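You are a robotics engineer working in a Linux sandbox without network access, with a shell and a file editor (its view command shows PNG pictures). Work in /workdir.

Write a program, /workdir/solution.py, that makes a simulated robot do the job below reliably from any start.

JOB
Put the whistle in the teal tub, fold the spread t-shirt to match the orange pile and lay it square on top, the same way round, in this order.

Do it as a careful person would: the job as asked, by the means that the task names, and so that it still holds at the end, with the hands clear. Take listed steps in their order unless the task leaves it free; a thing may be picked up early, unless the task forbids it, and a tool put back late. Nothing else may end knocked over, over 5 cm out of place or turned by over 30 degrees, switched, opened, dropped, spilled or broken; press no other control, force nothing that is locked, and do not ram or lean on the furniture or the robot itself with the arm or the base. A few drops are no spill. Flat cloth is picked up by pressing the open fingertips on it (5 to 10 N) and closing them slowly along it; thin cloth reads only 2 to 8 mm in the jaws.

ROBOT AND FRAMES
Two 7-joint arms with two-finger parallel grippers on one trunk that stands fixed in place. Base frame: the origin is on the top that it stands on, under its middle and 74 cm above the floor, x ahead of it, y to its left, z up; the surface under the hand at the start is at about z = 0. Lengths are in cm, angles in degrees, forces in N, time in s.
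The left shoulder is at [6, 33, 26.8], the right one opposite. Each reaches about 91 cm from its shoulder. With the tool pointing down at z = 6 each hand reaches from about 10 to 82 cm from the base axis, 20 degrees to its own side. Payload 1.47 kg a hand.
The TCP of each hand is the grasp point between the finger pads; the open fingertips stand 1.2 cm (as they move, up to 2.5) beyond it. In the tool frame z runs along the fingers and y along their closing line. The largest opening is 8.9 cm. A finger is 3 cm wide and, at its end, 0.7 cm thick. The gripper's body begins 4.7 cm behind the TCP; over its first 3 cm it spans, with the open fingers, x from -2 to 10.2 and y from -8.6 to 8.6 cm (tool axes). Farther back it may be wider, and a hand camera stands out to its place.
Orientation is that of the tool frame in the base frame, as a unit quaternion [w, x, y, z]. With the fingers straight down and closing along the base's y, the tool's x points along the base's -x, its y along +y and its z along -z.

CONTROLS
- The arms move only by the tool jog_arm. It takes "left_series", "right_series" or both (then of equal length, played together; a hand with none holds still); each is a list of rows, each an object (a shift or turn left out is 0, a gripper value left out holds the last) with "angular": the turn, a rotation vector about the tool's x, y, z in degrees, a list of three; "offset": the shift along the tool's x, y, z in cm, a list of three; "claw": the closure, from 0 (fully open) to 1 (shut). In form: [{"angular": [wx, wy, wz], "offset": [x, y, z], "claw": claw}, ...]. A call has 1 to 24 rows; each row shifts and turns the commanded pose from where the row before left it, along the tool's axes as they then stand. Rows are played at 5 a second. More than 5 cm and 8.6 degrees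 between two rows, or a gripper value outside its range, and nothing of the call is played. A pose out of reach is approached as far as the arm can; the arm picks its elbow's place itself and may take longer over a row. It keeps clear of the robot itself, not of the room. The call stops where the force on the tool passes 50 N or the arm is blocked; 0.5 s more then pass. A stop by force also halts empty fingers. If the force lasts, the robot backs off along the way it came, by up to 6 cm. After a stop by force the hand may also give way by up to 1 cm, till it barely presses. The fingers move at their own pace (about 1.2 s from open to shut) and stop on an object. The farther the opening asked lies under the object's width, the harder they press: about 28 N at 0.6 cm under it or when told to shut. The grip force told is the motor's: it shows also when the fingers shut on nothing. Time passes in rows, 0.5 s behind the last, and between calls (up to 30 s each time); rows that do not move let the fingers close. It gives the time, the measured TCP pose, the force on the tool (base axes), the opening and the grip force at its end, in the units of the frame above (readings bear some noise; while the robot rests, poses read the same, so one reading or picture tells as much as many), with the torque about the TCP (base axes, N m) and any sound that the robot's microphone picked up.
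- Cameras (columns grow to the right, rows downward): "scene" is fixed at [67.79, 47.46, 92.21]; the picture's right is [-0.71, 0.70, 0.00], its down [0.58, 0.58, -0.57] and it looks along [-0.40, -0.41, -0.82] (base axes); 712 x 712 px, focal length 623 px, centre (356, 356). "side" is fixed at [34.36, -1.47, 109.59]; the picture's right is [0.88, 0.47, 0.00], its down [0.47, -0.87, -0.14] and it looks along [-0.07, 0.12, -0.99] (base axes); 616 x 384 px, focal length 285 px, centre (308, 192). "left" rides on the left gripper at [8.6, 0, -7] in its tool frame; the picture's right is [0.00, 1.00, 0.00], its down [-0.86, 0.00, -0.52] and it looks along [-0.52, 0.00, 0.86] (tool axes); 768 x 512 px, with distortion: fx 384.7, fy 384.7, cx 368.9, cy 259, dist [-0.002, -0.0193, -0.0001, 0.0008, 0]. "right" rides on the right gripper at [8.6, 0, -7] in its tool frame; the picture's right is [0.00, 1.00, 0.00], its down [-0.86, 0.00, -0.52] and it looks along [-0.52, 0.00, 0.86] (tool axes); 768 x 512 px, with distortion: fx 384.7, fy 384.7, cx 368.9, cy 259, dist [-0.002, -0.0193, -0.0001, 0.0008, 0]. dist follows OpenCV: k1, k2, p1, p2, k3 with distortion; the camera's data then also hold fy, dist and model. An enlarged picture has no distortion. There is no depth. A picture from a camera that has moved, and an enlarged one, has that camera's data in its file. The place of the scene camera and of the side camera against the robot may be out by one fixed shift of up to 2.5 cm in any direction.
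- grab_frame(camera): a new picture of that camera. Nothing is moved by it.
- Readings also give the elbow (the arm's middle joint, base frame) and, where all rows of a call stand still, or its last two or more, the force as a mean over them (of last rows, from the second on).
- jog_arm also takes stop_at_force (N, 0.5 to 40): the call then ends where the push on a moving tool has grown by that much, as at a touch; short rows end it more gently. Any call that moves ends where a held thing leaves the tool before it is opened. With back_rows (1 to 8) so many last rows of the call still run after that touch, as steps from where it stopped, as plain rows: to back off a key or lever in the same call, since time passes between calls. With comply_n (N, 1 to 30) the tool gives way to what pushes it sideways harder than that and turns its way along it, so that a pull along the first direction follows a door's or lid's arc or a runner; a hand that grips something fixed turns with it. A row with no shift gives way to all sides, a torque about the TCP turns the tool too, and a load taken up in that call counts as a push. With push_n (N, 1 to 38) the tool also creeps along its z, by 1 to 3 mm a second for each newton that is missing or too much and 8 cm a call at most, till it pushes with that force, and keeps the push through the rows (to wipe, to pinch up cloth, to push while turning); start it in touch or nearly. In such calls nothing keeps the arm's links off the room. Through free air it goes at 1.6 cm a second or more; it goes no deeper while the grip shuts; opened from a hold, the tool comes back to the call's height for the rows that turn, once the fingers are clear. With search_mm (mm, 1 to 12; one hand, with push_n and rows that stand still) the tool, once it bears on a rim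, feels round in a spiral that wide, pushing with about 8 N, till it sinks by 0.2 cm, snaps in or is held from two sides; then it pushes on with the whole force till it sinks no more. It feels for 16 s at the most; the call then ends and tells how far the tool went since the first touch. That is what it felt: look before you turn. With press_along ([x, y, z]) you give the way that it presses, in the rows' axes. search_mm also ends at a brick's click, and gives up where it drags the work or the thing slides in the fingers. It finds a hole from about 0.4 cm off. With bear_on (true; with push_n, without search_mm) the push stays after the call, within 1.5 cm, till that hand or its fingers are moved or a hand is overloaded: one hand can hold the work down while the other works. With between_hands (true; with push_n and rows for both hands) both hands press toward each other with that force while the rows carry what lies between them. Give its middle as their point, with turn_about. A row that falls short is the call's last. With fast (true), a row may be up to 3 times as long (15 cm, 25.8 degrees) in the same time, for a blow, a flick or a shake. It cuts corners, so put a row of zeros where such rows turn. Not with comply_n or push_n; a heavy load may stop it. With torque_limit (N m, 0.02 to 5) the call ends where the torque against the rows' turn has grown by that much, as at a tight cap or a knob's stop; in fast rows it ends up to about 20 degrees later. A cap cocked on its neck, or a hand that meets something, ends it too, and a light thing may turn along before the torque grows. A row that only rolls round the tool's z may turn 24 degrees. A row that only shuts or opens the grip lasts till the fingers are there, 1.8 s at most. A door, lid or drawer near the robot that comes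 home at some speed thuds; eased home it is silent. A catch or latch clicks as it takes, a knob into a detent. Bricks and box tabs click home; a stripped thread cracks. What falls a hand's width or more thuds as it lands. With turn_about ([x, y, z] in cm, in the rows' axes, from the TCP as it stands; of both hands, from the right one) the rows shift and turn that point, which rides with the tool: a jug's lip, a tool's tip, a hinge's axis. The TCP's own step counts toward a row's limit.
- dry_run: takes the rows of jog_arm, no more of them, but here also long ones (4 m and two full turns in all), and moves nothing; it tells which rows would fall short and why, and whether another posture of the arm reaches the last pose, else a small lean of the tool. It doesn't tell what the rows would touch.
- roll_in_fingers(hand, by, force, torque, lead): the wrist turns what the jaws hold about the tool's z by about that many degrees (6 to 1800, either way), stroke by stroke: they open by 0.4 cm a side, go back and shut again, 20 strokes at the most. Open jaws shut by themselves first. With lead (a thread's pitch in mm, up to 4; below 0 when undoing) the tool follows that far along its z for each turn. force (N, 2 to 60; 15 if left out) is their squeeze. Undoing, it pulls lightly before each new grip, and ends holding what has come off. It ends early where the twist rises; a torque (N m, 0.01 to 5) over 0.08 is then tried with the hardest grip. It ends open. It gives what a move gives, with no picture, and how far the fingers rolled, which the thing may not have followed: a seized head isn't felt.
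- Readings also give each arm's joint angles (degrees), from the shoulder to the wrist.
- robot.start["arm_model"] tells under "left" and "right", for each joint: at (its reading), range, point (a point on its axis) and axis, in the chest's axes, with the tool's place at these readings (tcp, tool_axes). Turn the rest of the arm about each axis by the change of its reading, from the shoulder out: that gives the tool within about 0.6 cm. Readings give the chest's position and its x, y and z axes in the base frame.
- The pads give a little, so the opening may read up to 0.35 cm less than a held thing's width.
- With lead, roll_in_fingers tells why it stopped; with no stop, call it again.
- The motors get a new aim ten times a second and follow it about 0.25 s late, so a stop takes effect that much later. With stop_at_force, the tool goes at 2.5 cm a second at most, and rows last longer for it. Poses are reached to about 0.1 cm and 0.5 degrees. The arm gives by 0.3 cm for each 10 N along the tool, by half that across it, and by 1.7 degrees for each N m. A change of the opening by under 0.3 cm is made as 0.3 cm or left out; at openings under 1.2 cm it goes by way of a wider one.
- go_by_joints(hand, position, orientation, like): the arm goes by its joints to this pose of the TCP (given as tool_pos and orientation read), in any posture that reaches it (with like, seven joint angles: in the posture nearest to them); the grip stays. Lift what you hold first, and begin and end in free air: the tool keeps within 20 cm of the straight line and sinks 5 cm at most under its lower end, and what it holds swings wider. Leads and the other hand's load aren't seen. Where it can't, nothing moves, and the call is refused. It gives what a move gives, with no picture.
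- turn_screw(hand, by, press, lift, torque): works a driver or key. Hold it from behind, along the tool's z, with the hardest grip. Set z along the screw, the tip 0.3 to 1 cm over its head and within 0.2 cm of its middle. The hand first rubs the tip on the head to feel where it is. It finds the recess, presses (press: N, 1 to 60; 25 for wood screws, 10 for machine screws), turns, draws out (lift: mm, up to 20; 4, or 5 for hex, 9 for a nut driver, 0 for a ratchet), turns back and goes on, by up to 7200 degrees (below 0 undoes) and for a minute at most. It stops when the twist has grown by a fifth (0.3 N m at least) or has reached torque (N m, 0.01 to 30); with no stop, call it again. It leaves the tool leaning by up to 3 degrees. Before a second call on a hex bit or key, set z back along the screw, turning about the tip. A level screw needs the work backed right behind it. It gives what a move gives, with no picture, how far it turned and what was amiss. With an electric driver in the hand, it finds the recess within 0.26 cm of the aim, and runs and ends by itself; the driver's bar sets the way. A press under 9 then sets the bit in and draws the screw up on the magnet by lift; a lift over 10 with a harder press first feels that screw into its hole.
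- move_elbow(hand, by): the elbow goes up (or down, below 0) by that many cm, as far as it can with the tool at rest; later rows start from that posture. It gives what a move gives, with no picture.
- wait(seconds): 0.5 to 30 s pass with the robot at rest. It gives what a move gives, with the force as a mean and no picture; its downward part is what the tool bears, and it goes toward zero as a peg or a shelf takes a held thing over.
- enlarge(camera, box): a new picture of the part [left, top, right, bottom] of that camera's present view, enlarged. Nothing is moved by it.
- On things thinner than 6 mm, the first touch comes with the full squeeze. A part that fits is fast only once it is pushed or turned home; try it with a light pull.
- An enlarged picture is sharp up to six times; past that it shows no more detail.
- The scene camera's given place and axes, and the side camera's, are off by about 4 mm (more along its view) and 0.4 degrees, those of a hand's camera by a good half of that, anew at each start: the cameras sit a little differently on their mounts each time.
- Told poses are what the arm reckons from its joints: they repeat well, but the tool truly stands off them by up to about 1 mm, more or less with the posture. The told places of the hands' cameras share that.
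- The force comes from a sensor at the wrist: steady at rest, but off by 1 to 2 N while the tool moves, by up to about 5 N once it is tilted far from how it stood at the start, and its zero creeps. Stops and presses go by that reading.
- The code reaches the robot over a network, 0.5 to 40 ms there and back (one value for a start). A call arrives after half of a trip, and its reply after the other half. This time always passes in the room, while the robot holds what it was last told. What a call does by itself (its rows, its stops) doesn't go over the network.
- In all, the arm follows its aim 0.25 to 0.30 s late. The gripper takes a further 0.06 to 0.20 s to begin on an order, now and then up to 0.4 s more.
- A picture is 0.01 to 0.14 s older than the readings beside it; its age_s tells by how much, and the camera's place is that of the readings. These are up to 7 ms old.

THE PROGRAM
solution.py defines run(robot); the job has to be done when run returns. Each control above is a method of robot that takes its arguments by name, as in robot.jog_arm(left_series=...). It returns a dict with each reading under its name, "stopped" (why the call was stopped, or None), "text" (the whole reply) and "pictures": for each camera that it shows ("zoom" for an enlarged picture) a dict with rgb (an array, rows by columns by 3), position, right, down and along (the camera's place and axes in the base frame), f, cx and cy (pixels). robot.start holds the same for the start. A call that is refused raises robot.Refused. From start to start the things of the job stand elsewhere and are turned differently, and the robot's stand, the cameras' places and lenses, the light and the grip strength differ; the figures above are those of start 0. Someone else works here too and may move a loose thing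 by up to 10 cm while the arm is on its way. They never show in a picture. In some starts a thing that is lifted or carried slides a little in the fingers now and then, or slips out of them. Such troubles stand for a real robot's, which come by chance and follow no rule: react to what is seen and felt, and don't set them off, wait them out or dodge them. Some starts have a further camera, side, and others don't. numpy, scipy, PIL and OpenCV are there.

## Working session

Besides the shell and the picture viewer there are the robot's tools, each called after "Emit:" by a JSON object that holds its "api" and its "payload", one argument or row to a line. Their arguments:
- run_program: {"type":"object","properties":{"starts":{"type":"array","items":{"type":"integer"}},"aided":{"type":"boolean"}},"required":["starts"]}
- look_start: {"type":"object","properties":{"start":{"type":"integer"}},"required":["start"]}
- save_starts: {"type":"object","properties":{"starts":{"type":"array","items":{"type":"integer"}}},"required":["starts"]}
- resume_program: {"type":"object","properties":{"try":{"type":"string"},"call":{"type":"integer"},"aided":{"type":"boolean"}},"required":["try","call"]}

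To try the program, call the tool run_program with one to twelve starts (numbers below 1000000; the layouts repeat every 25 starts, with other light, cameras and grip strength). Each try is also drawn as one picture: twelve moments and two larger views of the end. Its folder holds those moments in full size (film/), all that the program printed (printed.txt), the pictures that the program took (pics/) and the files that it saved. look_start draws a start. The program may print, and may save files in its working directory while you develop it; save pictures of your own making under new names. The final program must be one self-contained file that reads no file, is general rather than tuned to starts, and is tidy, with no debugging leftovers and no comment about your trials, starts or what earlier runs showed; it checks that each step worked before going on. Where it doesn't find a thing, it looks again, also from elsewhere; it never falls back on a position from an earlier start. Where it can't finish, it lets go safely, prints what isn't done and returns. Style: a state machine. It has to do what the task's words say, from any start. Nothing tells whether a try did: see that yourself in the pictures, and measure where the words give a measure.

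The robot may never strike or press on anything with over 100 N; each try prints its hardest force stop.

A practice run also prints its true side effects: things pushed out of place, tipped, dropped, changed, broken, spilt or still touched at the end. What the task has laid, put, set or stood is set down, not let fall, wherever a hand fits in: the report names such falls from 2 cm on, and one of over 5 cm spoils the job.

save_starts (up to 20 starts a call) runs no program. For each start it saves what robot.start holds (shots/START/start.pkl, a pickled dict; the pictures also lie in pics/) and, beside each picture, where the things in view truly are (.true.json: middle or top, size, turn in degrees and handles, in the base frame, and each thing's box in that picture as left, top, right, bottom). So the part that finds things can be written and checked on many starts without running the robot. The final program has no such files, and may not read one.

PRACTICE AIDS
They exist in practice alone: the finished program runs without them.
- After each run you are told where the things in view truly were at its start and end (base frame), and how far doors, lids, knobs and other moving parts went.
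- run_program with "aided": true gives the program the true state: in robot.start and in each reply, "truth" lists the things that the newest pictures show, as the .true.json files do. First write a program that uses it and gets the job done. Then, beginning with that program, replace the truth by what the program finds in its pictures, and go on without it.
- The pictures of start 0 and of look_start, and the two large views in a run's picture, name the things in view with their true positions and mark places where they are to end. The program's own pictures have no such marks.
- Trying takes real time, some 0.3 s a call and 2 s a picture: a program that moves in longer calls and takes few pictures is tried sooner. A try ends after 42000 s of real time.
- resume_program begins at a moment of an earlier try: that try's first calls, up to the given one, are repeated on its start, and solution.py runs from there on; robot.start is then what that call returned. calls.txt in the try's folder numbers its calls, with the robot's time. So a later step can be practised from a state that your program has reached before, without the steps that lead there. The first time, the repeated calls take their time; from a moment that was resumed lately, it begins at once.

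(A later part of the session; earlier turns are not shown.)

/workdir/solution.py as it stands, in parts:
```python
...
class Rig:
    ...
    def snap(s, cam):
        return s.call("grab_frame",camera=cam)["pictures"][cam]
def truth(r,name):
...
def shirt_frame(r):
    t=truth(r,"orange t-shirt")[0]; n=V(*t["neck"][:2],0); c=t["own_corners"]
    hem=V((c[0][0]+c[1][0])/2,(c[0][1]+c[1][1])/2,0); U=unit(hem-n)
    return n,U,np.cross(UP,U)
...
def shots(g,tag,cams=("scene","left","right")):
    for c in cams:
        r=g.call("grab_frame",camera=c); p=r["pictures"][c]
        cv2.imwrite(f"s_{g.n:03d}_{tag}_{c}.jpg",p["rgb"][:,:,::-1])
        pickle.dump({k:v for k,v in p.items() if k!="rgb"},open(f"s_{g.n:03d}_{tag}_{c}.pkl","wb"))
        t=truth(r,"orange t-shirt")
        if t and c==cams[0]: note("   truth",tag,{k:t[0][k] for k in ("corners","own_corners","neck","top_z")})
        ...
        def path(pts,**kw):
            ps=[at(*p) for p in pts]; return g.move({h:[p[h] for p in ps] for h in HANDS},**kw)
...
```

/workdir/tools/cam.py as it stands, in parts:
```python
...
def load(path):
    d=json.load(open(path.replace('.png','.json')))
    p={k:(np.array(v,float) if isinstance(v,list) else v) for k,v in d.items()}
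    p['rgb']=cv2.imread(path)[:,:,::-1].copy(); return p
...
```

View /workdir/view/a.png

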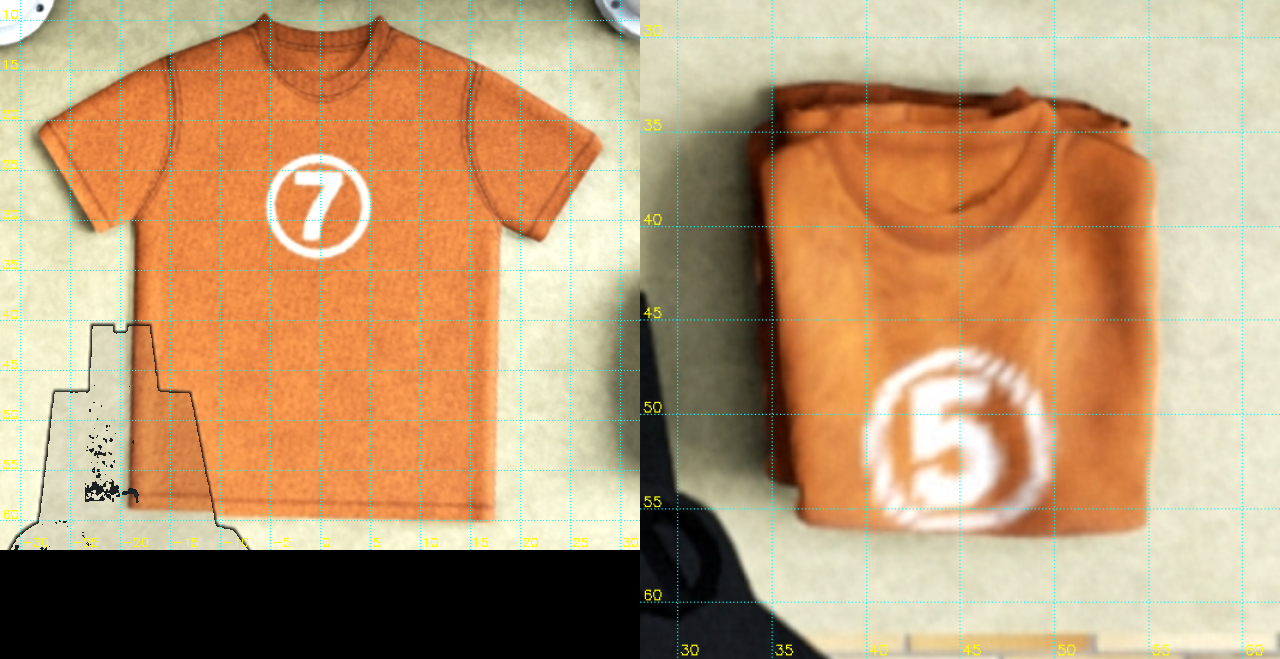

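```bash
cd /workdir; cat > exp/core.py <<'E'
import math
import time, pickle

import cv2
import numpy as np
from scipy import ndimage
from scipy.spatial.transform import Rotation

HANDS = ("left", "right")
SIDE = {"left": 1.0, "right": -1.0}
UP = np.array([0.0, 0.0, 1.0])
FULL_OPENING = 8.88
TIP = 2.5
FINGER_HALF = 1.5


class Trouble(Exception):
    pass


def vec(x, y, z=0.0):
    return np.array([x, y, z], float)


def unit(v):
    return np.asarray(v, float) / np.linalg.norm(v)


def heading(degrees):
    return vec(math.cos(math.radians(degrees)), math.sin(math.radians(degrees)))


def bearing(v):
    return math.degrees(math.atan2(v[1], v[0]))


def wrap(degrees):
    return (degrees + 180.0) % 360.0 - 180.0


def turn(axis, degrees):
    return Rotation.from_rotvec(unit(axis) * math.radians(degrees)).as_matrix()


def upright(camera_side):
    """Fingers straight down, the hand camera on the given side, the jaws closing across it."""
    x = unit(camera_side)
    return np.column_stack([x, np.cross(-UP, x), -UP])


def leaning(axes, toward, degrees):
    """The same hand with its fingers swung by some degrees toward a level direction."""
    return turn(np.cross(toward, UP), degrees) @ axes


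def at_tips(point, axes):
    """The tool pose that has the lowest corner of the fingertips at a point."""
    corner = FINGER_HALF * float(np.clip(-axes[2, 0] * 6, -1, 1))
    return np.asarray(point, float) - TIP * axes[:, 2] - corner * axes[:, 0], axes


def claw_for(opening):
    return float(np.clip(1.0 - opening / FULL_OPENING, 0.0, 1.0))


class Arms:
    def __init__(self, robot):
        self.robot = robot
        self.state = robot.start
        self.shoulder = {h: vec(*robot.start["arm_model"][h]["point"][0][:2], robot.start["chest position"][2])
                         for h in HANDS}
        self.n = 0; self.t0 = time.time()

    def call(self, name, **arguments):
        self.n += 1
        reply = getattr(self.robot, name)(**arguments)
        if "left_tool_pos" in reply:
            self.state = reply
        return reply

    def pose(self, hand):
        w, x, y, z = self.state[hand + "_orientation"]
        return np.array(self.state[hand + "_tool_pos"], float), Rotation.from_quat([x, y, z, w]).as_matrix()

    def opening(self, hand):
        return self.state[hand + "_gripper_width"]

    def upward_force(self, hand):
        return self.state.get(hand + "_mean force", self.state[hand + "_force"])[2]

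    def rows(self, paths, step, claw=None):
        """Rows that lead each hand through its poses, all hands in step."""
        now = {h: self.pose(h) for h in paths}
        series = {h: [] for h in paths}
        for goals in zip(*paths.values()):
            legs = {h: (p - now[h][0], Rotation.from_matrix(now[h][1].T @ axes).as_rotvec())
                    for h, (p, axes) in zip(paths, goals)}
            count = max(max(math.ceil(np.linalg.norm(shift) / step), math.ceil(math.degrees(np.linalg.norm(spin)) / 8.0), 1)
                        for shift, spin in legs.values())
            for h, (shift, spin) in legs.items():
                p, axes = now[h]
                for _ in range(count):
                    row = {"offset": (axes.T @ shift / count).tolist(), "angular": np.degrees(spin / count).tolist()}
                    if claw is not None:
                        row["claw"] = claw
                    series[h].append(row)
                    axes = axes @ Rotation.from_rotvec(spin / count).as_matrix()
                now[h] = (p + shift, axes)
        return series

    def play(self, series, **options):
        for first in range(0, len(next(iter(series.values()))), 24):
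            reply = self.call("jog_arm", **{h + "_series": rows[first:first + 24] for h, rows in series.items()}, **options)
            if reply["stopped"] or "short" in reply["text"]:
                note("!!", reply["stopped"], [l for l in reply["text"].split("\n") if "short" in l])
                break
        return reply

    def move(self, paths, step=4.8, opening=None, **options):
        """Follows the paths; tells whether every hand has arrived."""
        self.play(self.rows(paths, step, None if opening is None else claw_for(opening)), **options)
        miss = max(np.linalg.norm(self.pose(h)[0] - path[-1][0]) for h, path in paths.items())
        if miss > 0.7: note("!! miss", miss)
        return miss < 0.7

    def jaws(self, hands, opening):
        self.play({h: [{"claw": claw_for(opening)}] for h in hands})

    def posture(self, hand, pose):
        """Joint angles near the arm's plain, elbow-up posture for a pose."""
        p, axes = pose
        azimuth = -SIDE[hand] * bearing(p - 20 * axes[:, 2] - self.shoulder[hand])
        level = axes[:, 1] * [1, 1, 0]
        camera = -SIDE[hand] * bearing(np.cross(level, -UP))
        return [azimuth, 0.0, 0.0, 110.0, 0.0, 70.0, float(np.clip(wrap(azimuth - camera), -170, 170))]

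    def travel(self, hand, pose):
        p, axes = pose
        x, y, z, w = Rotation.from_matrix(axes).as_quat()
        try:
            self.call("go_by_joints", hand=hand, position=p.tolist(), orientation=[w, x, y, z], like=self.posture(hand, pose))
        except self.robot.Refused as e:
            note("!! refused", hand, e)
            return False
        return np.linalg.norm(self.pose(hand)[0] - p) < 1.0

    def press(self, hands, force, free):
        """Lowers the hands till each bears on what lies below; gives how far they are aimed under their readings."""
        for _ in range(8):
            felt = {h: self.upward_force(h) - free[h] for h in hands}
            note("     press", {h: (round(felt[h], 1), round(self.pose(h)[0][2], 2)) for h in hands})
            if all(abs(f - force) < 2.0 for f in felt.values()):
                return True
            sink = {h: 0.3 if f < 1.5 else float(np.clip((force - f) * 0.035, -0.4, 0.25)) for h, f in felt.items()}
            self.play({h: [{"offset": (self.pose(h)[1].T @ (-sink[h] * UP)).tolist()}] for h in hands})
        return False

    def pinch(self, poses, opening, drift=None, force=7.0, count=4):
        """Presses the open fingertips on the cloth and shuts them along it."""
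        hands = list(poses)
        self.move({h: [(p + 1.5 * UP, axes)] for h, (p, axes) in poses.items()}, opening=opening)
        free = {h: self.upward_force(h) for h in hands}
        self.move({h: [poses[h]] for h in hands})
        self.press(hands, force, free)
        series = {}
        for h in hands:
            axes = self.pose(h)[1]
            widths = np.linspace(opening, 0.0, count + 1)
            series[h] = []
            for before, after in zip(widths, widths[1:]):
                shift = (reach_of_tips(before) - reach_of_tips(after)) * axes[:, 2]
                if drift is not None:
                    shift = shift + drift / count
                series[h].append({"offset": (axes.T @ shift + 0.001).tolist(), "claw": claw_for(after)})
            series[h].append({"offset": [0.0, 0.0, 0.0]})
        self.play(series)

    def look(self, camera):
        picture = self.call("grab_frame", camera=camera)["pictures"][camera]
        return View(picture, self.opening(camera) if camera in HANDS else None)


def reach_of_tips(opening):
    """How far the fingertips stand beyond the TCP; they swing on an arc."""
    return math.sqrt(5.5 ** 2 - (opening / 2 - 0.85) ** 2) - 2.95


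class View:
    def __init__(self, picture, opening=None):
        self.rgb = np.asarray(picture["rgb"])
        self.position = np.asarray(picture["position"], float)
        self.axes = np.column_stack([picture["right"], picture["down"], picture["along"]]).astype(float)
        self.f = np.array([picture["f"], picture.get("fy", picture["f"])], float)
        self.centre = np.array([picture["cx"], picture["cy"]], float)
        self.dist = np.asarray(picture.get("dist", np.zeros(5)), float)
        self.clear = np.ones(self.rgb.shape[:2], np.uint8)
        if opening is not None:
            half = [(44 + 16 * opening, 8), (50 + 17 * opening, 55), (78 + 17 * opening, 58),
                    (105 + 20 * opening, 140), (320 + 14 * opening, 254)]
            outline = half + [(-a, b) for a, b in reversed(half)]
            cv2.fillPoly(self.clear, [np.int32(self.centre + np.array(outline))], 0)

    def pixels(self, points):
        local = (points - self.position) @ self.axes
        depth = np.maximum(local[..., 2], 1e-3)
        x, y = local[..., 0] / depth, local[..., 1] / depth
        k1, k2, p1, p2, k3 = self.dist
        r2 = np.minimum(x * x + y * y, 3.0)
        gain = 1 + r2 * (k1 + r2 * (k2 + r2 * k3))
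        x, y = x * gain + 2 * p1 * x * y + p2 * (r2 + 2 * x * x), y * gain + p1 * (r2 + 2 * y * y) + 2 * p2 * x * y
        return np.clip(x * self.f[0] + self.centre[0], -9, 9999), np.clip(y * self.f[1] + self.centre[1], -9, 9999)

    def sample(self, points):
        """The colours seen at some points, and which of them are in sight."""
        column, row = (np.float32(a - 0.5) for a in self.pixels(points))
        colours = cv2.remap(self.rgb, column, row, cv2.INTER_LINEAR, borderMode=cv2.BORDER_REPLICATE)
        return colours.astype(np.float32), cv2.remap(self.clear, column, row, cv2.INTER_NEAREST) > 0


class Frame:
    """A level frame: u runs from a garment's collar to its hem, v across it."""

    def __init__(self, origin, degrees):
        self.origin = vec(origin[0], origin[1])
        self.degrees = degrees
        self.u, self.v = heading(degrees), heading(degrees + 90)

    def point(self, u, v, z=0.0):
        return self.origin + np.multiply.outer(u, self.u) + np.multiply.outer(v, self.v) + z * UP

    def local(self, points):
        d = np.asarray(points, float) - self.origin
        return d @ self.u, d @ self.v


class Plan:
    """A top view of a level patch, put together from several pictures."""

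    def __init__(self, views, frame, u_range, v_range, z, cell=0.2):
        self.frame, self.cell = frame, cell
        self.us, self.vs = np.arange(*u_range, cell), np.arange(*v_range, cell)
        self.points = frame.point(*np.meshgrid(self.us, self.vs, indexing="ij"), z)
        self.samples = [view.sample(self.points) for view in views]
        self.seen = np.any([seen for _, seen in self.samples], axis=0)

    def best(self, measure):
        """The highest value of a colour measure that any picture gives for each cell."""
        return np.max([np.where(seen, measure(cv2.GaussianBlur(colours, (0, 0), 0.7)), -1.0)
                       for colours, seen in self.samples], axis=0)

    def cloth(self):
        score = self.best(orangeness)
        core = ndimage.binary_opening(score > 0.2, iterations=max(1, round(0.6 / self.cell)))
        if not core.any():
            return core
        rim = ndimage.binary_dilation(core, np.ones((3, 3)), iterations=round(0.8 / self.cell))
        return ndimage.binary_fill_holes(rim & (score > 0.55 * np.median(score[core])))

    def blobs(self, mask, least):
        """The connected parts of a mask with at least so many square cm, the largest first."""
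        labels, count = ndimage.label(mask)
        areas = np.bincount(labels.ravel())[1:] * self.cell ** 2
        return [labels == k + 1 for k in np.argsort(-areas) if areas[k] >= least]


def orangeness(colours):
    return (colours[..., 0] - colours[..., 1]) / (colours.sum(-1) + 25.0)


def line_fit(along, across):
    """A robust line across = offset + slope * along, and the spread about it."""
    keep = np.ones(len(along), bool)
    for _ in range(4):
        slope, offset = np.polyfit(along[keep], across[keep], 1)
        error = across - offset - slope * along
        keep = np.abs(error) <= max(0.25, 2.0 * np.median(np.abs(error)))
    return offset, slope, error


class Outline:
    """The outline of a garment, measured in a frame."""

    def __init__(self, points, frame, cell=0.4):
        self.frame, self.points = frame, points
        self.u, self.v = frame.local(points)
        self.cell = cell

    def _ends(self, along, across, low, high, sign):
        stations = np.arange(low, high, self.cell)
        index = np.round((along - low) / self.cell).astype(int)
        inside = (index >= 0) & (index < len(stations))
        ends = np.full(len(stations), -np.inf)
        np.maximum.at(ends, index[inside], sign * across[inside])
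        found = np.isfinite(ends)
        if found.sum() < max(2, len(stations) // 2):
            raise Trouble("an edge of the shirt is not where it should be")
        return stations[found], sign * (ends[found] + 0.05)

    def side(self, sign, low, high):
        return self._ends(self.u, self.v, low, high, sign)

    def end(self, sign, low, high):
        return self._ends(self.v, self.u, low, high, sign)


def square_angle(points):
    """The direction, up to quarter turns, in which most of an outline runs straight."""
    def sharpness(degrees):
        return sum((ndimage.gaussian_filter1d(np.bincount(((a - a.min()) / 0.2).astype(int)).astype(float), 1.5,
                                              mode="constant") ** 2).sum()
                   for a in Frame((0, 0), degrees).local(points))
    return max(np.arange(-45, 45, 0.5), key=sharpness)


class Shirt:
    """The spread shirt: its frame has the origin on its middle line, level with the collar's tips."""

    def __init__(self, plan, mask):
        points = plan.points[mask]
        angle = square_angle(plan.points[mask & ~ndimage.binary_erosion(mask)])

        def likeness(frame):
            u, v = frame.local(points)
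            reach = np.abs(v - (v.max() + v.min()) / 2)
            lopsided = abs((v.max() + v.min()) / 2)
            return -u[reach > 0.9 * reach.max()].mean() - 3 * lopsided
        frame = max((Frame(points.mean(0), angle + k * 90) for k in range(4)), key=likeness)
        for _ in range(2):
            outline = Outline(points, frame)
            hem = np.median(outline.end(1, -10, 10)[1])
            top = np.percentile(outline.u, 0.02)
            fits = [line_fit(*outline.side(s, hem - 0.5 * (hem - top), hem - 2)) for s in (1, -1)]
            offset, slope = np.mean([f[:2] for f in fits], axis=0)
            frame = Frame(frame.point(top, offset + slope * top), frame.degrees + math.degrees(math.atan(slope)))
        outline = Outline(points, frame)
        self.frame = frame
        self.length = np.median(outline.end(1, -10, 10)[1])
        self.half_body = np.mean([s * np.median(outline.side(s, 0.5 * self.length, self.length - 2)[1]) for s in (1, -1)])
        self.half_span = (np.percentile(outline.v, 99.98) - np.percentile(outline.v, 0.02)) / 2
        self.top_edge = outline.end(-1, -self.half_body, self.half_body)

    def shoulder(self, v):
        """How far down the top edge lies at a distance from the middle line."""
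        return float(np.mean(np.interp([-v, v], *self.top_edge)))


def note(*a):
    with open("log.txt", "a") as f:
        print(*a, file=f)
E
cat > exp/dbg.py <<'E'

def truth(r,name):
    t=r.get("truth") or []
    if isinstance(t,dict): t=t.get("things")
    return [x for x in t if x["name"]==name and "centre" in x]
def layout(robot):
    w=truth(robot.start,"whistle")[0]["centre"]
    W={0:(51.2,-26.1),1:(28.8,-39.4),2:(22.9,-32.4),3:(49.8,-34.1),4:(41.5,-20.2),5:(47.3,-29.2),6:(40.4,-38.8),7:(39.6,-29.3),8:(33,-37.2),9:(31.8,-31.1),10:(41.6,-30.4),11:(39,-24.7),12:(19.2,-30.1),13:(36.5,-38.6),14:(30.9,-31.8),15:(55.1,-31.3),16:(37.8,27.3),17:(43.6,-24.4),18:(32.4,-18.5),19:(48.3,-39.6),20:(37.7,-31.5),21:(47.5,-23.7),22:(21.5,-28.8),23:(26.8,-28.4),24:(11.9,-18.5)}
    return min(W,key=lambda k:math.dist(W[k],w[:2]))
def log(g,tag):
    r=g.state
    note(f"[{g.n}] {tag} t={r['t']} real={time.time()-g.t0:.0f}"," | ".join(f"{h[0]} {np.round(r[h+'_tool_pos'],1).tolist()} F{r[h+'_force']} w{r[h+'_gripper_width']} J{[round(a) for a in r[h+'_joint angles']]}".replace(", ",",") for h in HANDS))
def shots(g,tag,cams=("scene","left","right")):
    for c in cams:
        r=g.call("grab_frame",camera=c); p=r["pictures"][c]
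        cv2.imwrite(f"s_{g.n:03d}_{tag}_{c}.jpg",p["rgb"][:,:,::-1])
        pickle.dump({k:v for k,v in p.items() if k!="rgb"},open(f"s_{g.n:03d}_{tag}_{c}.pkl","wb"))
        t=truth(r,"orange t-shirt")
        if t and c==cams[0]: note("   truth",tag,str({k:t[0][k] for k in ("own_corners","neck","top_z")}).replace(", ",","))
def save_plan(plan,name,mask=None):
    im=np.zeros(plan.seen.shape+(3,),np.float32)
    for c,s in plan.samples[::-1]: im[s]=c[s]
    im=im.astype(np.uint8)[:,:,::-1].copy()
    if mask is not None: im[mask&~ndimage.binary_erosion(mask)]=(255,0,0)
    cv2.imwrite(name,im)
E
cat > exp/e4.py <<'E'

WORLD=Frame((0,0),0)
def survey(g,first=False):
    axes=leaning(upright(vec(1,0)),vec(1,0),22)
    poses={h:(vec(38,SIDE[h]*23,45),axes) for h in HANDS}
    if first:
        for h in HANDS+HANDS:
            if np.linalg.norm(g.pose(h)[0]-poses[h][0])>1: g.travel(h,poses[h])
        g.jaws(HANDS,0)
    else:
        g.move({h:[poses[h]] for h in HANDS},opening=0)
    log(g,"survey")
    return [g.look(h) for h in HANDS]
def biggest(g,views,tag,near=None):
    plan=Plan(views,WORLD,(0,65.5),(-75,75),0.4); mask=plan.cloth(); blobs=plan.blobs(mask,100)
    save_plan(plan,f"plan_{tag}.png",blobs[0]); return plan,blobs[0]

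def side_fold(g,sh,frame,s,wc,target,P,tag):
    """frame: where the shirt lies; target: where its flat part is to lie afterwards"""
    o=P["o"]; r=o/2
    us=(sh.shoulder(wc)+2.4,sh.length-2.4)
    far="left" if frame.point(sh.length,s*wc)[1]+target.point(sh.length,s*wc)[1]>0 else "right"
    u={h:us[1] if h==far else us[0] for h in HANDS}
    def at(f,w,z,st=0):
        return {h:at_tips(f.point(u[h]+st*(0.5 if h==far else -0.5),s*w,z),upright(f.u)) for h in HANDS}
    def go(ps,**kw): return g.move({h:[p[h] for p in ps] for h in HANDS},**kw)
    go([at(frame,wc,14),at(frame,wc,3)],opening=o); log(g,tag+" above")
    g.pinch(at(frame,wc,0.2),o,drift=-s*frame.v*(r-0.2)); log(g,tag+" pinch")
    top=sh.half_span-wc-r+2.3; end=wc-r+P["pull"+tag]; st=P["stretch"]
    go([at(frame,wc-r-1.5,3,st),at(target,end-top+1,top,st),at(target,end-1.0,P["zend"]+0.5,st),at(target,end,P["zend"],st)],step=3.0); log(g,tag+" laid")
    shots(g,tag+"laid",(far,))
    g.jaws(HANDS,2.0)
    go([at(target,end+0.7,4),at(target,end+0.7,14)]); log(g,tag+" off")

def side_folds(g,P):
    plan,mask=biggest(g,survey(g,True),"0"); sh=Shirt(plan,mask)
    note("shirt",sh.frame.origin,sh.frame.degrees,sh.length,sh.half_body,sh.half_span,sh.shoulder(11.4))
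    mid=sh.frame.point(25,0)[1]; s=-1 if mid>0 else 1; wc=P["wc"]
    y=mid+s*np.clip(abs(mid),1.5,10)
    target=Frame((np.clip(sh.frame.origin[0],9.5,11),y),0)
    side_fold(g,sh,sh.frame,s,wc,target,P,"A")
    plan,mask=biggest(g,survey(g),"A"); pts=plan.points[mask]; frame=target
    for _ in range(2):
        ol=Outline(pts,frame); hem=np.median(ol.end(1,-8,8)[1])
        off,slope,_=line_fit(*ol.side(-s,hem-25,hem-2)); top=hem-sh.length
        frame=Frame(frame.point(top,off+slope*top+s*sh.half_body),frame.degrees+math.degrees(math.atan(slope)))
    ol=Outline(pts,frame)
    note("after A",frame.origin,frame.degrees,"target",target.origin,"edge",ol.side(s,5,sh.length-1)[1][::12].round(1))
    side_fold(g,sh,frame,-s,wc,frame,P,"B")
    plan,mask=biggest(g,survey(g),"B"); pts=plan.points[mask]; shots(g,"B",("scene",))
    ol=Outline(pts,frame)
    note("after B edges",ol.side(s,5,sh.length-1)[1][::12].round(1),ol.side(-s,5,sh.length-1)[1][::12].round(1))
    for _ in range(2):
        ol=Outline(pts,frame); hem=np.median(ol.end(1,-8,8)[1]); top=hem-sh.length
        fits=[line_fit(*ol.side(k,top+6,hem-2)) for k in (1,-1)]
        off,slope=np.mean([f[:2] for f in fits],axis=0)
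        frame=Frame(frame.point(top,off+slope*top),frame.degrees+math.degrees(math.atan(slope)))
    ol=Outline(pts,frame); half=np.mean([k*np.median(ol.side(k,15,35)[1]) for k in (1,-1)])
    note("strip",frame.origin,frame.degrees,"half",half,"top",ol.u.min())
    return sh,frame,half

def final_look(g,pile):
    axes=leaning(upright(vec(0,1)),vec(0,1),10); c=pile.point(12.2,0)
    g.move({"left":[(c+vec(0,3,38),axes)]},opening=0); log(g,"final"); shots(g,"end",("scene","left"))

def reach_gap(g,hand,pose):
    p,axes=pose; d=p-24.7*axes[:,2]-g.shoulder[hand]; a=d@axes[:,2]
    return math.hypot(a,math.sqrt(d@d-a*a)-7.6)-64.8
E
cat > exp/e4b.py <<'E'

BASE=dict(o=4.0,wc=11.4,pullA=0.5,pullB=1.0,stretch=0.4,zend=1.3,mode="X",o3=4.5,tilt0=45,tilt1=45,yaw1=0)
VAR={1:dict(tilt0=0,tilt1=30,pullB=0.5),20:dict(tilt1=50,yaw1=10),21:dict(o3=6.0,tilt1=58,yaw1=20,pullB=1.5),
     13:dict(mode="Z",zend=1.8),10:dict(mode="ONE",o3=7.0,pullB=2.0),18:dict(o3=4.5,tilt1=45,o=3.2)}
def run(robot):
    g=Arms(robot); L=layout(robot); P=dict(BASE,**VAR[L]); note(L,P)
    py=max(truth(robot.start,"folded orange t-shirt"),key=lambda t:t["centre"][2])["centre"][1]
    pile=Frame((33.2,py-0.2),0); ZP=4.2; PL=24.3
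    sh,fr,half=side_folds(g,P)
    def go(ps,**kw): return g.move({h:[p[h] for p in ps] for h in ps[0]},**kw)
    o=P["o3"]; r=o/2; um=sh.length/2+0.5; hang=um-r
    if P["mode"] in("X","ONE"):
        hands=HANDS if P["mode"]=="X" else ("left",)
        v={"left":half-2.2 if P["mode"]=="X" else 0,"right":-half+(1.4 if P["tilt0"] else 2.2)}
        def at(f,u,z,tilt=P["tilt0"],yaw=0,d=vec(0,0),st=0):
            A={"left":upright(f.v),"right":turn(UP,-yaw)@leaning(upright(f.v),f.v,tilt)}
            return {h:at_tips(f.point(u,v[h]+SIDE[h]*st/2,z)+d,A[h]) for h in hands}
        up=at(fr,um,14)
        for h in hands: g.travel(h,up[h])
        go([at(fr,um,4)],opening=o); log(g,"C above")
        g.pinch(at(fr,um,0.4),o); log(g,"C pinch"); shots(g,"Cpinch")
        end=PL-r+0.5; t1,y1=P["tilt1"],P["yaw1"]; d=vec(0,0); st=0.3
        if "right" in hands:
            while reach_gap(g,"right",at(pile,end,ZP+1.8,t1,y1,d)["right"])>-0.9: d=d-0.25*heading(45)
        note("offset",d)
        go([at(fr,um-1,3,st=st),at(fr,um-10,hang+2,st=st),at(fr,um-10,ZP+hang+4,st=st)],step=3.0); log(g,"C up"); shots(g,"Cup")
        go([at(pile,end-hang-5,ZP+hang+3,d=d,st=st)],step=3.5); log(g,"C over"); shots(g,"Cover")
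        go([at(pile,end-12,ZP+12,(P["tilt0"]+t1)/2,y1/2,d,st)],step=2.5); shots(g,"Cmid",("scene",))
        go([at(pile,end-1,ZP+2.2,t1,y1,d,st),at(pile,end,ZP+1.8,t1,y1,d,st)],step=2.5); log(g,"C laid"); shots(g,"Claid")
        def leave(h):
            g.jaws([h],2.2); p,A=g.pose(h)
            g.move({h:[(p-3*A[:,2]+1*UP,A),(p-10*A[:,2]+5*UP,A)]})
        if "right" in hands: leave("right"); shots(g,"Crel",("scene","right"))
        if np.linalg.norm(d)>0.1:
            g.move({"left":[at(pile,end,ZP+1.8)["left"]]},step=1.2); log(g,"C drag"); shots(g,"Cdrag",("scene","left"))
        leave("left")
    else:
        o=4.0; r=2.0; u0=sh.shoulder(8.5)+2.0; v0=half-2.4; ln=sh.length-u0
        def at(f,u,z,k=0,vv=v0):
            A={"left":leaning(upright(f.u),f.u,30*k),"right":leaning(leaning(upright(f.u),f.u,30*k),f.v,20*k)}
            return {h:at_tips(f.point(u,SIDE[h]*vv,z),A[h]) for h in HANDS}
        go([at(fr,u0,14,0,v0+3),at(fr,u0,4)],opening=o); log(g,"Z above")
        g.pinch(at(fr,u0,0.4),o); log(g,"Z pinch"); shots(g,"Cpinch")
        vv=v0-r+0.4
        go([at(fr,u0+1,3,0,vv),at(fr,u0+22,ZP+ln+3,1,vv)],step=4); log(g,"Z up"); shots(g,"Cup")
        go([at(pile,-1,ZP+ln+3,1,vv)],step=3.5); log(g,"Z over"); shots(g,"Cover")
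        go([at(pile,PL-1.5,ZP+ln-PL+1.5,1,vv)],step=3); log(g,"Z far"); shots(g,"Cmid")
        go([at(pile,PL-3,ZP+ln-PL-3,1,vv),at(pile,u0+1,ZP+3,0.3,vv),at(pile,u0,ZP+2.3,0.3,vv)],step=2.5); log(g,"Z laid"); shots(g,"Claid")
        g.jaws(HANDS,2.2); go([at(pile,u0-1,ZP+12,0.3,vv+1)])
        p,A=g.pose("right"); g.move({"right":[(p+vec(0,-25,5),A)]})
        g.travel("left",(pile.point(12,0,35),upright(vec(0,1))))
    final_look(g,pile)
E
cat exp/core.py exp/dbg.py exp/e4.py exp/e4b.py > solution.py; python3 - <<'E'
import sys,json; sys.path.insert(0,'tools'); sys.path.insert(0,'.')
from cam import load
import solution as S, numpy as np
for s in (1,4,5,9,12,13,16,18,19,22,23,24):
    views=[S.View(load(f'runs/004_start{s}/pics/{f}.png'),0) for f in ('002_left','003_right')]
    plan=S.Plan(views,S.WORLD,(0,65.5),(-75,75),0.4); m=plan.cloth(); b=plan.blobs(m,100)
    sh=S.Shirt(plan,b[0]); t=[x for x in json.load(open(f'shots/{s}/pics/000_scene.true.json'))['things'] if 'neck' in x][0]
    c=np.array(t['own_corners']); hem=c[:2].mean(0); n=np.array(t['neck'])
    print(s,[round(x.sum()*.04) for x in b],np.round(sh.frame.local(n),2),np.round(sh.frame.local(hem),2),round(sh.length,2),round(sh.half_body,2),round(sh.half_span,2),round(sh.shoulder(11.4),2))
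E
```

```text
1 [1900, 440] [ 1.24 -0.35] [49.64 -0.42] 49.14 18.14 27.69 2.42
4 [1924, 427] [ 1.31 -0.16] [49.72 -0.2 ] 49.41 17.97 27.87 2.47
5 [1934, 431] [1.46 0.14] [4.982e+01 2.000e-02] 49.54 18.13 27.87 2.59
9 [1802, 424] [2.31 5.41] [49.59 -4.78] 49.97 15.05 27.25 2.17
12 [1921, 441] [1.5  0.07] [49.92  0.14] 48.44 18.21 28.03 2.55
13 [1965, 390] [1.37 0.65] [49.75  0.68] 50.36 18.54 27.63 2.5
16 [1629, 437] [ 51.73 -12.24] [6.78 5.58] 54.24 15.78 21.89 4.66
18 [1882, 461] [1.24 0.93] [49.64  0.12] 49.23 17.75 27.73 2.48
19 [1410, 380] [ 5.42 -4.79] [ 53.33 -11.35] 43.43 15.6 27.51 7.56
22 [1900, 468] [1.08 0.46] [49.49  0.68] 49.17 17.68 27.74 2.51
23 [1878, 460] [0.86 0.13] [49.23  0.17] 49.46 18.01 27.53 2.54
24 [1950, 458] [ 1.28 -0.14] [4.963e+01 1.000e-02] 49.96 18.23 27.62 2.52
```

```bash
cd /workdir && ls && cat exp/core.py
```

```text
__pycache__
exp
pics
runs
shots
solution.py
start0
tools
view
import math
import time, pickle

import cv2
import numpy as np
from scipy import ndimage
from scipy.spatial.transform import Rotation

HANDS = ("left", "right")
SIDE = {"left": 1.0, "right": -1.0}
UP = np.array([0.0, 0.0, 1.0])
FULL_OPENING = 8.88
TIP = 2.5
FINGER_HALF = 1.5


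class Trouble(Exception):
    pass


def vec(x, y, z=0.0):
    return np.array([x, y, z], float)


def unit(v):
    return np.asarray(v, float) / np.linalg.norm(v)


def heading(degrees):
    return vec(math.cos(math.radians(degrees)), math.sin(math.radians(degrees)))


def bearing(v):
    return math.degrees(math.atan2(v[1], v[0]))


def wrap(degrees):
    return (degrees + 180.0) % 360.0 - 180.0


def turn(axis, degrees):
    return Rotation.from_rotvec(unit(axis) * math.radians(degrees)).as_matrix()


def upright(camera_side):
    """Fingers straight down, the hand camera on the given side, the jaws closing across it."""
    x = unit(camera_side)
    return np.column_stack([x, np.cross(-UP, x), -UP])


def leaning(axes, toward, degrees):
    """The same hand with its fingers swung by some degrees toward a level direction."""
    return turn(np.cross(toward, UP), degrees) @ axes


def at_tips(point, axes):
    """The tool pose that has the lowest corner of the fingertips at a point."""
    corner = FINGER_HALF * float(np.clip(-axes[2, 0] * 6, -1, 1))
    return np.asarray(point, float) - TIP * axes[:, 2] - corner * axes[:, 0], axes


def claw_for(opening):
    return float(np.clip(1.0 - opening / FULL_OPENING, 0.0, 1.0))


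class Arms:
    def __init__(self, robot):
        self.robot = robot
        self.state = robot.start
        self.shoulder = {h: vec(*robot.start["arm_model"][h]["point"][0][:2], robot.start["chest position"][2])
                         for h in HANDS}
        self.n = 0; self.t0 = time.time()

    def call(self, name, **arguments):
        self.n += 1
        reply = getattr(self.robot, name)(**arguments)
        if "left_tool_pos" in reply:
            self.state = reply
        return reply

    def pose(self, hand):
        w, x, y, z = self.state[hand + "_orientation"]
        return np.array(self.state[hand + "_tool_pos"], float), Rotation.from_quat([x, y, z, w]).as_matrix()

    def opening(self, hand):
        return self.state[hand + "_gripper_width"]

    def upward_force(self, hand):
        return self.state.get(hand + "_mean force", self.state[hand + "_force"])[2]

    def rows(self, paths, step, claw=None):
        """Rows that lead each hand through its poses, all hands in step."""
        now = {h: self.pose(h) for h in paths}
        series = {h: [] for h in paths}
        for goals in zip(*paths.values()):
            legs = {h: (p - now[h][0], Rotation.from_matrix(now[h][1].T @ axes).as_rotvec())
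                    for h, (p, axes) in zip(paths, goals)}
            count = max(max(math.ceil(np.linalg.norm(shift) / step), math.ceil(math.degrees(np.linalg.norm(spin)) / 8.0), 1)
                        for shift, spin in legs.values())
            for h, (shift, spin) in legs.items():
                p, axes = now[h]
                for _ in range(count):
                    row = {"offset": (axes.T @ shift / count).tolist(), "angular": np.degrees(spin / count).tolist()}
                    if claw is not None:
                        row["claw"] = claw
                    series[h].append(row)
                    axes = axes @ Rotation.from_rotvec(spin / count).as_matrix()
                now[h] = (p + shift, axes)
        return series

    def play(self, series, **options):
        for first in range(0, len(next(iter(series.values()))), 24):
            reply = self.call("jog_arm", **{h + "_series": rows[first:first + 24] for h, rows in series.items()}, **options)
            if reply["stopped"] or "short" in reply["text"]:
                note("!!", reply["stopped"], [l for l in reply["text"].split("\n") if "short" in l])
                break
        return reply

    def move(self, paths, step=4.8, opening=None, **options):
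        """Follows the paths; tells whether every hand has arrived."""
        self.play(self.rows(paths, step, None if opening is None else claw_for(opening)), **options)
        miss = max(np.linalg.norm(self.pose(h)[0] - path[-1][0]) for h, path in paths.items())
        if miss > 0.7: note("!! miss", miss)
        return miss < 0.7

    def jaws(self, hands, opening):
        self.play({h: [{"claw": claw_for(opening)}] for h in hands})

    def posture(self, hand, pose):
        """Joint angles near the arm's plain, elbow-up posture for a pose."""
        p, axes = pose
        azimuth = -SIDE[hand] * bearing(p - 20 * axes[:, 2] - self.shoulder[hand])
        level = axes[:, 1] * [1, 1, 0]
        camera = -SIDE[hand] * bearing(np.cross(level, -UP))
        return [azimuth, 0.0, 0.0, 110.0, 0.0, 70.0, float(np.clip(wrap(azimuth - camera), -170, 170))]

    def travel(self, hand, pose):
        p, axes = pose
        x, y, z, w = Rotation.from_matrix(axes).as_quat()
        try:
            self.call("go_by_joints", hand=hand, position=p.tolist(), orientation=[w, x, y, z], like=self.posture(hand, pose))
        except self.robot.Refused as e:
            note("!! refused", hand, e)
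            return False
        return np.linalg.norm(self.pose(hand)[0] - p) < 1.0

    def press(self, hands, force, free):
        """Lowers the hands till each bears on what lies below; gives how far they are aimed under their readings."""
        for _ in range(8):
            felt = {h: self.upward_force(h) - free[h] for h in hands}
            note("     press", {h: (round(felt[h], 1), round(self.pose(h)[0][2], 2)) for h in hands})
            if all(abs(f - force) < 2.0 for f in felt.values()):
                return True
            sink = {h: 0.3 if f < 1.5 else float(np.clip((force - f) * 0.035, -0.4, 0.25)) for h, f in felt.items()}
            self.play({h: [{"offset": (self.pose(h)[1].T @ (-sink[h] * UP)).tolist()}] for h in hands})
        return False

    def pinch(self, poses, opening, drift=None, force=7.0, count=4):
        """Presses the open fingertips on the cloth and shuts them along it."""
        hands = list(poses)
        self.move({h: [(p + 1.5 * UP, axes)] for h, (p, axes) in poses.items()}, opening=opening)
        free = {h: self.upward_force(h) for h in hands}
        self.move({h: [poses[h]] for h in hands})
        self.press(hands, force, free)
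        series = {}
        for h in hands:
            axes = self.pose(h)[1]
            widths = np.linspace(opening, 0.0, count + 1)
            series[h] = []
            for before, after in zip(widths, widths[1:]):
                shift = (reach_of_tips(before) - reach_of_tips(after)) * axes[:, 2]
                if drift is not None:
                    shift = shift + drift / count
                series[h].append({"offset": (axes.T @ shift + 0.001).tolist(), "claw": claw_for(after)})
            series[h].append({"offset": [0.0, 0.0, 0.0]})
        self.play(series)

    def look(self, camera):
        picture = self.call("grab_frame", camera=camera)["pictures"][camera]
        return View(picture, self.opening(camera) if camera in HANDS else None)


def reach_of_tips(opening):
    """How far the fingertips stand beyond the TCP; they swing on an arc."""
    return math.sqrt(5.5 ** 2 - (opening / 2 - 0.85) ** 2) - 2.95


class View:
    def __init__(self, picture, opening=None):
        self.rgb = np.asarray(picture["rgb"])
        self.position = np.asarray(picture["position"], float)
        self.axes = np.column_stack([picture["right"], picture["down"], picture["along"]]).astype(float)
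        self.f = np.array([picture["f"], picture.get("fy", picture["f"])], float)
        self.centre = np.array([picture["cx"], picture["cy"]], float)
        self.dist = np.asarray(picture.get("dist", np.zeros(5)), float)
        self.clear = np.ones(self.rgb.shape[:2], np.uint8)
        if opening is not None:
            half = [(44 + 16 * opening, 8), (50 + 17 * opening, 55), (78 + 17 * opening, 58),
                    (105 + 20 * opening, 140), (320 + 14 * opening, 254)]
            outline = half + [(-a, b) for a, b in reversed(half)]
            cv2.fillPoly(self.clear, [np.int32(self.centre + np.array(outline))], 0)

    def pixels(self, points):
        local = (points - self.position) @ self.axes
        depth = np.maximum(local[..., 2], 1e-3)
        x, y = local[..., 0] / depth, local[..., 1] / depth
        k1, k2, p1, p2, k3 = self.dist
        r2 = np.minimum(x * x + y * y, 3.0)
        gain = 1 + r2 * (k1 + r2 * (k2 + r2 * k3))
        x, y = x * gain + 2 * p1 * x * y + p2 * (r2 + 2 * x * x), y * gain + p1 * (r2 + 2 * y * y) + 2 * p2 * x * y
        return np.clip(x * self.f[0] + self.centre[0], -9, 9999), np.clip(y * self.f[1] + self.centre[1], -9, 9999)

    def sample(self, points):
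        """The colours seen at some points, and which of them are in sight."""
        column, row = (np.float32(a - 0.5) for a in self.pixels(points))
        colours = cv2.remap(self.rgb, column, row, cv2.INTER_LINEAR, borderMode=cv2.BORDER_REPLICATE)
        return colours.astype(np.float32), cv2.remap(self.clear, column, row, cv2.INTER_NEAREST) > 0


class Frame:
    """A level frame: u runs from a garment's collar to its hem, v across it."""

    def __init__(self, origin, degrees):
        self.origin = vec(origin[0], origin[1])
        self.degrees = degrees
        self.u, self.v = heading(degrees), heading(degrees + 90)

    def point(self, u, v, z=0.0):
        return self.origin + np.multiply.outer(u, self.u) + np.multiply.outer(v, self.v) + z * UP

    def local(self, points):
        d = np.asarray(points, float) - self.origin
        return d @ self.u, d @ self.v


class Plan:
    """A top view of a level patch, put together from several pictures."""

    def __init__(self, views, frame, u_range, v_range, z, cell=0.2):
        self.frame, self.cell = frame, cell
        self.us, self.vs = np.arange(*u_range, cell), np.arange(*v_range, cell)
        self.points = frame.point(*np.meshgrid(self.us, self.vs, indexing="ij"), z)
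        self.samples = [view.sample(self.points) for view in views]
        self.seen = np.any([seen for _, seen in self.samples], axis=0)

    def best(self, measure):
        """The highest value of a colour measure that any picture gives for each cell."""
        return np.max([np.where(seen, measure(cv2.GaussianBlur(colours, (0, 0), 0.7)), -1.0)
                       for colours, seen in self.samples], axis=0)

    def cloth(self):
        score = self.best(orangeness)
        core = ndimage.binary_opening(score > 0.2, iterations=max(1, round(0.6 / self.cell)))
        if not core.any():
            return core
        rim = ndimage.binary_dilation(core, np.ones((3, 3)), iterations=round(0.8 / self.cell))
        return ndimage.binary_fill_holes(rim & (score > 0.55 * np.median(score[core])))

    def blobs(self, mask, least):
        """The connected parts of a mask with at least so many square cm, the largest first."""
        labels, count = ndimage.label(mask)
        areas = np.bincount(labels.ravel())[1:] * self.cell ** 2
        return [labels == k + 1 for k in np.argsort(-areas) if areas[k] >= least]


def orangeness(colours):
    return (colours[..., 0] - colours[..., 1]) / (colours.sum(-1) + 25.0)


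def line_fit(along, across):
    """A robust line across = offset + slope * along, and the spread about it."""
    keep = np.ones(len(along), bool)
    for _ in range(4):
        slope, offset = np.polyfit(along[keep], across[keep], 1)
        error = across - offset - slope * along
        keep = np.abs(error) <= max(0.25, 2.0 * np.median(np.abs(error)))
    return offset, slope, error


class Outline:
    """The outline of a garment, measured in a frame."""

    def __init__(self, points, frame, cell=0.4):
        self.frame, self.points = frame, points
        self.u, self.v = frame.local(points)
        self.cell = cell

    def _ends(self, along, across, low, high, sign):
        stations = np.arange(low, high, self.cell)
        index = np.round((along - low) / self.cell).astype(int)
        inside = (index >= 0) & (index < len(stations))
        ends = np.full(len(stations), -np.inf)
        np.maximum.at(ends, index[inside], sign * across[inside])
        found = np.isfinite(ends)
        if found.sum() < max(2, len(stations) // 2):
            raise Trouble("an edge of the shirt is not where it should be")
        return stations[found], sign * (ends[found] + 0.05)

    def side(self, sign, low, high):
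        return self._ends(self.u, self.v, low, high, sign)

    def end(self, sign, low, high):
        return self._ends(self.v, self.u, low, high, sign)


def square_angle(points):
    """The direction, up to quarter turns, in which most of an outline runs straight."""
    def sharpness(degrees):
        return sum((ndimage.gaussian_filter1d(np.bincount(((a - a.min()) / 0.2).astype(int)).astype(float), 1.5,
                                              mode="constant") ** 2).sum()
                   for a in Frame((0, 0), degrees).local(points))
    return max(np.arange(-45, 45, 0.5), key=sharpness)


class Shirt:
    """The spread shirt: its frame has the origin on its middle line, level with the collar's tips."""

    def __init__(self, plan, mask):
        points = plan.points[mask]
        angle = square_angle(plan.points[mask & ~ndimage.binary_erosion(mask)])

        def likeness(frame):
            u, v = frame.local(points)
            reach = np.abs(v - (v.max() + v.min()) / 2)
            lopsided = abs((v.max() + v.min()) / 2)
            return -u[reach > 0.9 * reach.max()].mean() - 3 * lopsided
        frame = max((Frame(points.mean(0), angle + k * 90) for k in range(4)), key=likeness)
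        for _ in range(2):
            outline = Outline(points, frame)
            hem = np.median(outline.end(1, -10, 10)[1])
            top = np.percentile(outline.u, 0.02)
            fits = [line_fit(*outline.side(s, hem - 0.5 * (hem - top), hem - 2)) for s in (1, -1)]
            offset, slope = np.mean([f[:2] for f in fits], axis=0)
            frame = Frame(frame.point(top, offset + slope * top), frame.degrees + math.degrees(math.atan(slope)))
        outline = Outline(points, frame)
        self.frame = frame
        self.length = np.median(outline.end(1, -10, 10)[1])
        self.half_body = np.mean([s * np.median(outline.side(s, 0.5 * self.length, self.length - 2)[1]) for s in (1, -1)])
        self.half_span = (np.percentile(outline.v, 99.98) - np.percentile(outline.v, 0.02)) / 2
        self.top_edge = outline.end(-1, -self.half_body, self.half_body)

    def shoulder(self, v):
        """How far down the top edge lies at a distance from the middle line."""
        return float(np.mean(np.interp([-v, v], *self.top_edge)))


def note(*a):
    with open("log.txt", "a") as f:
        print(*a, file=f)
```

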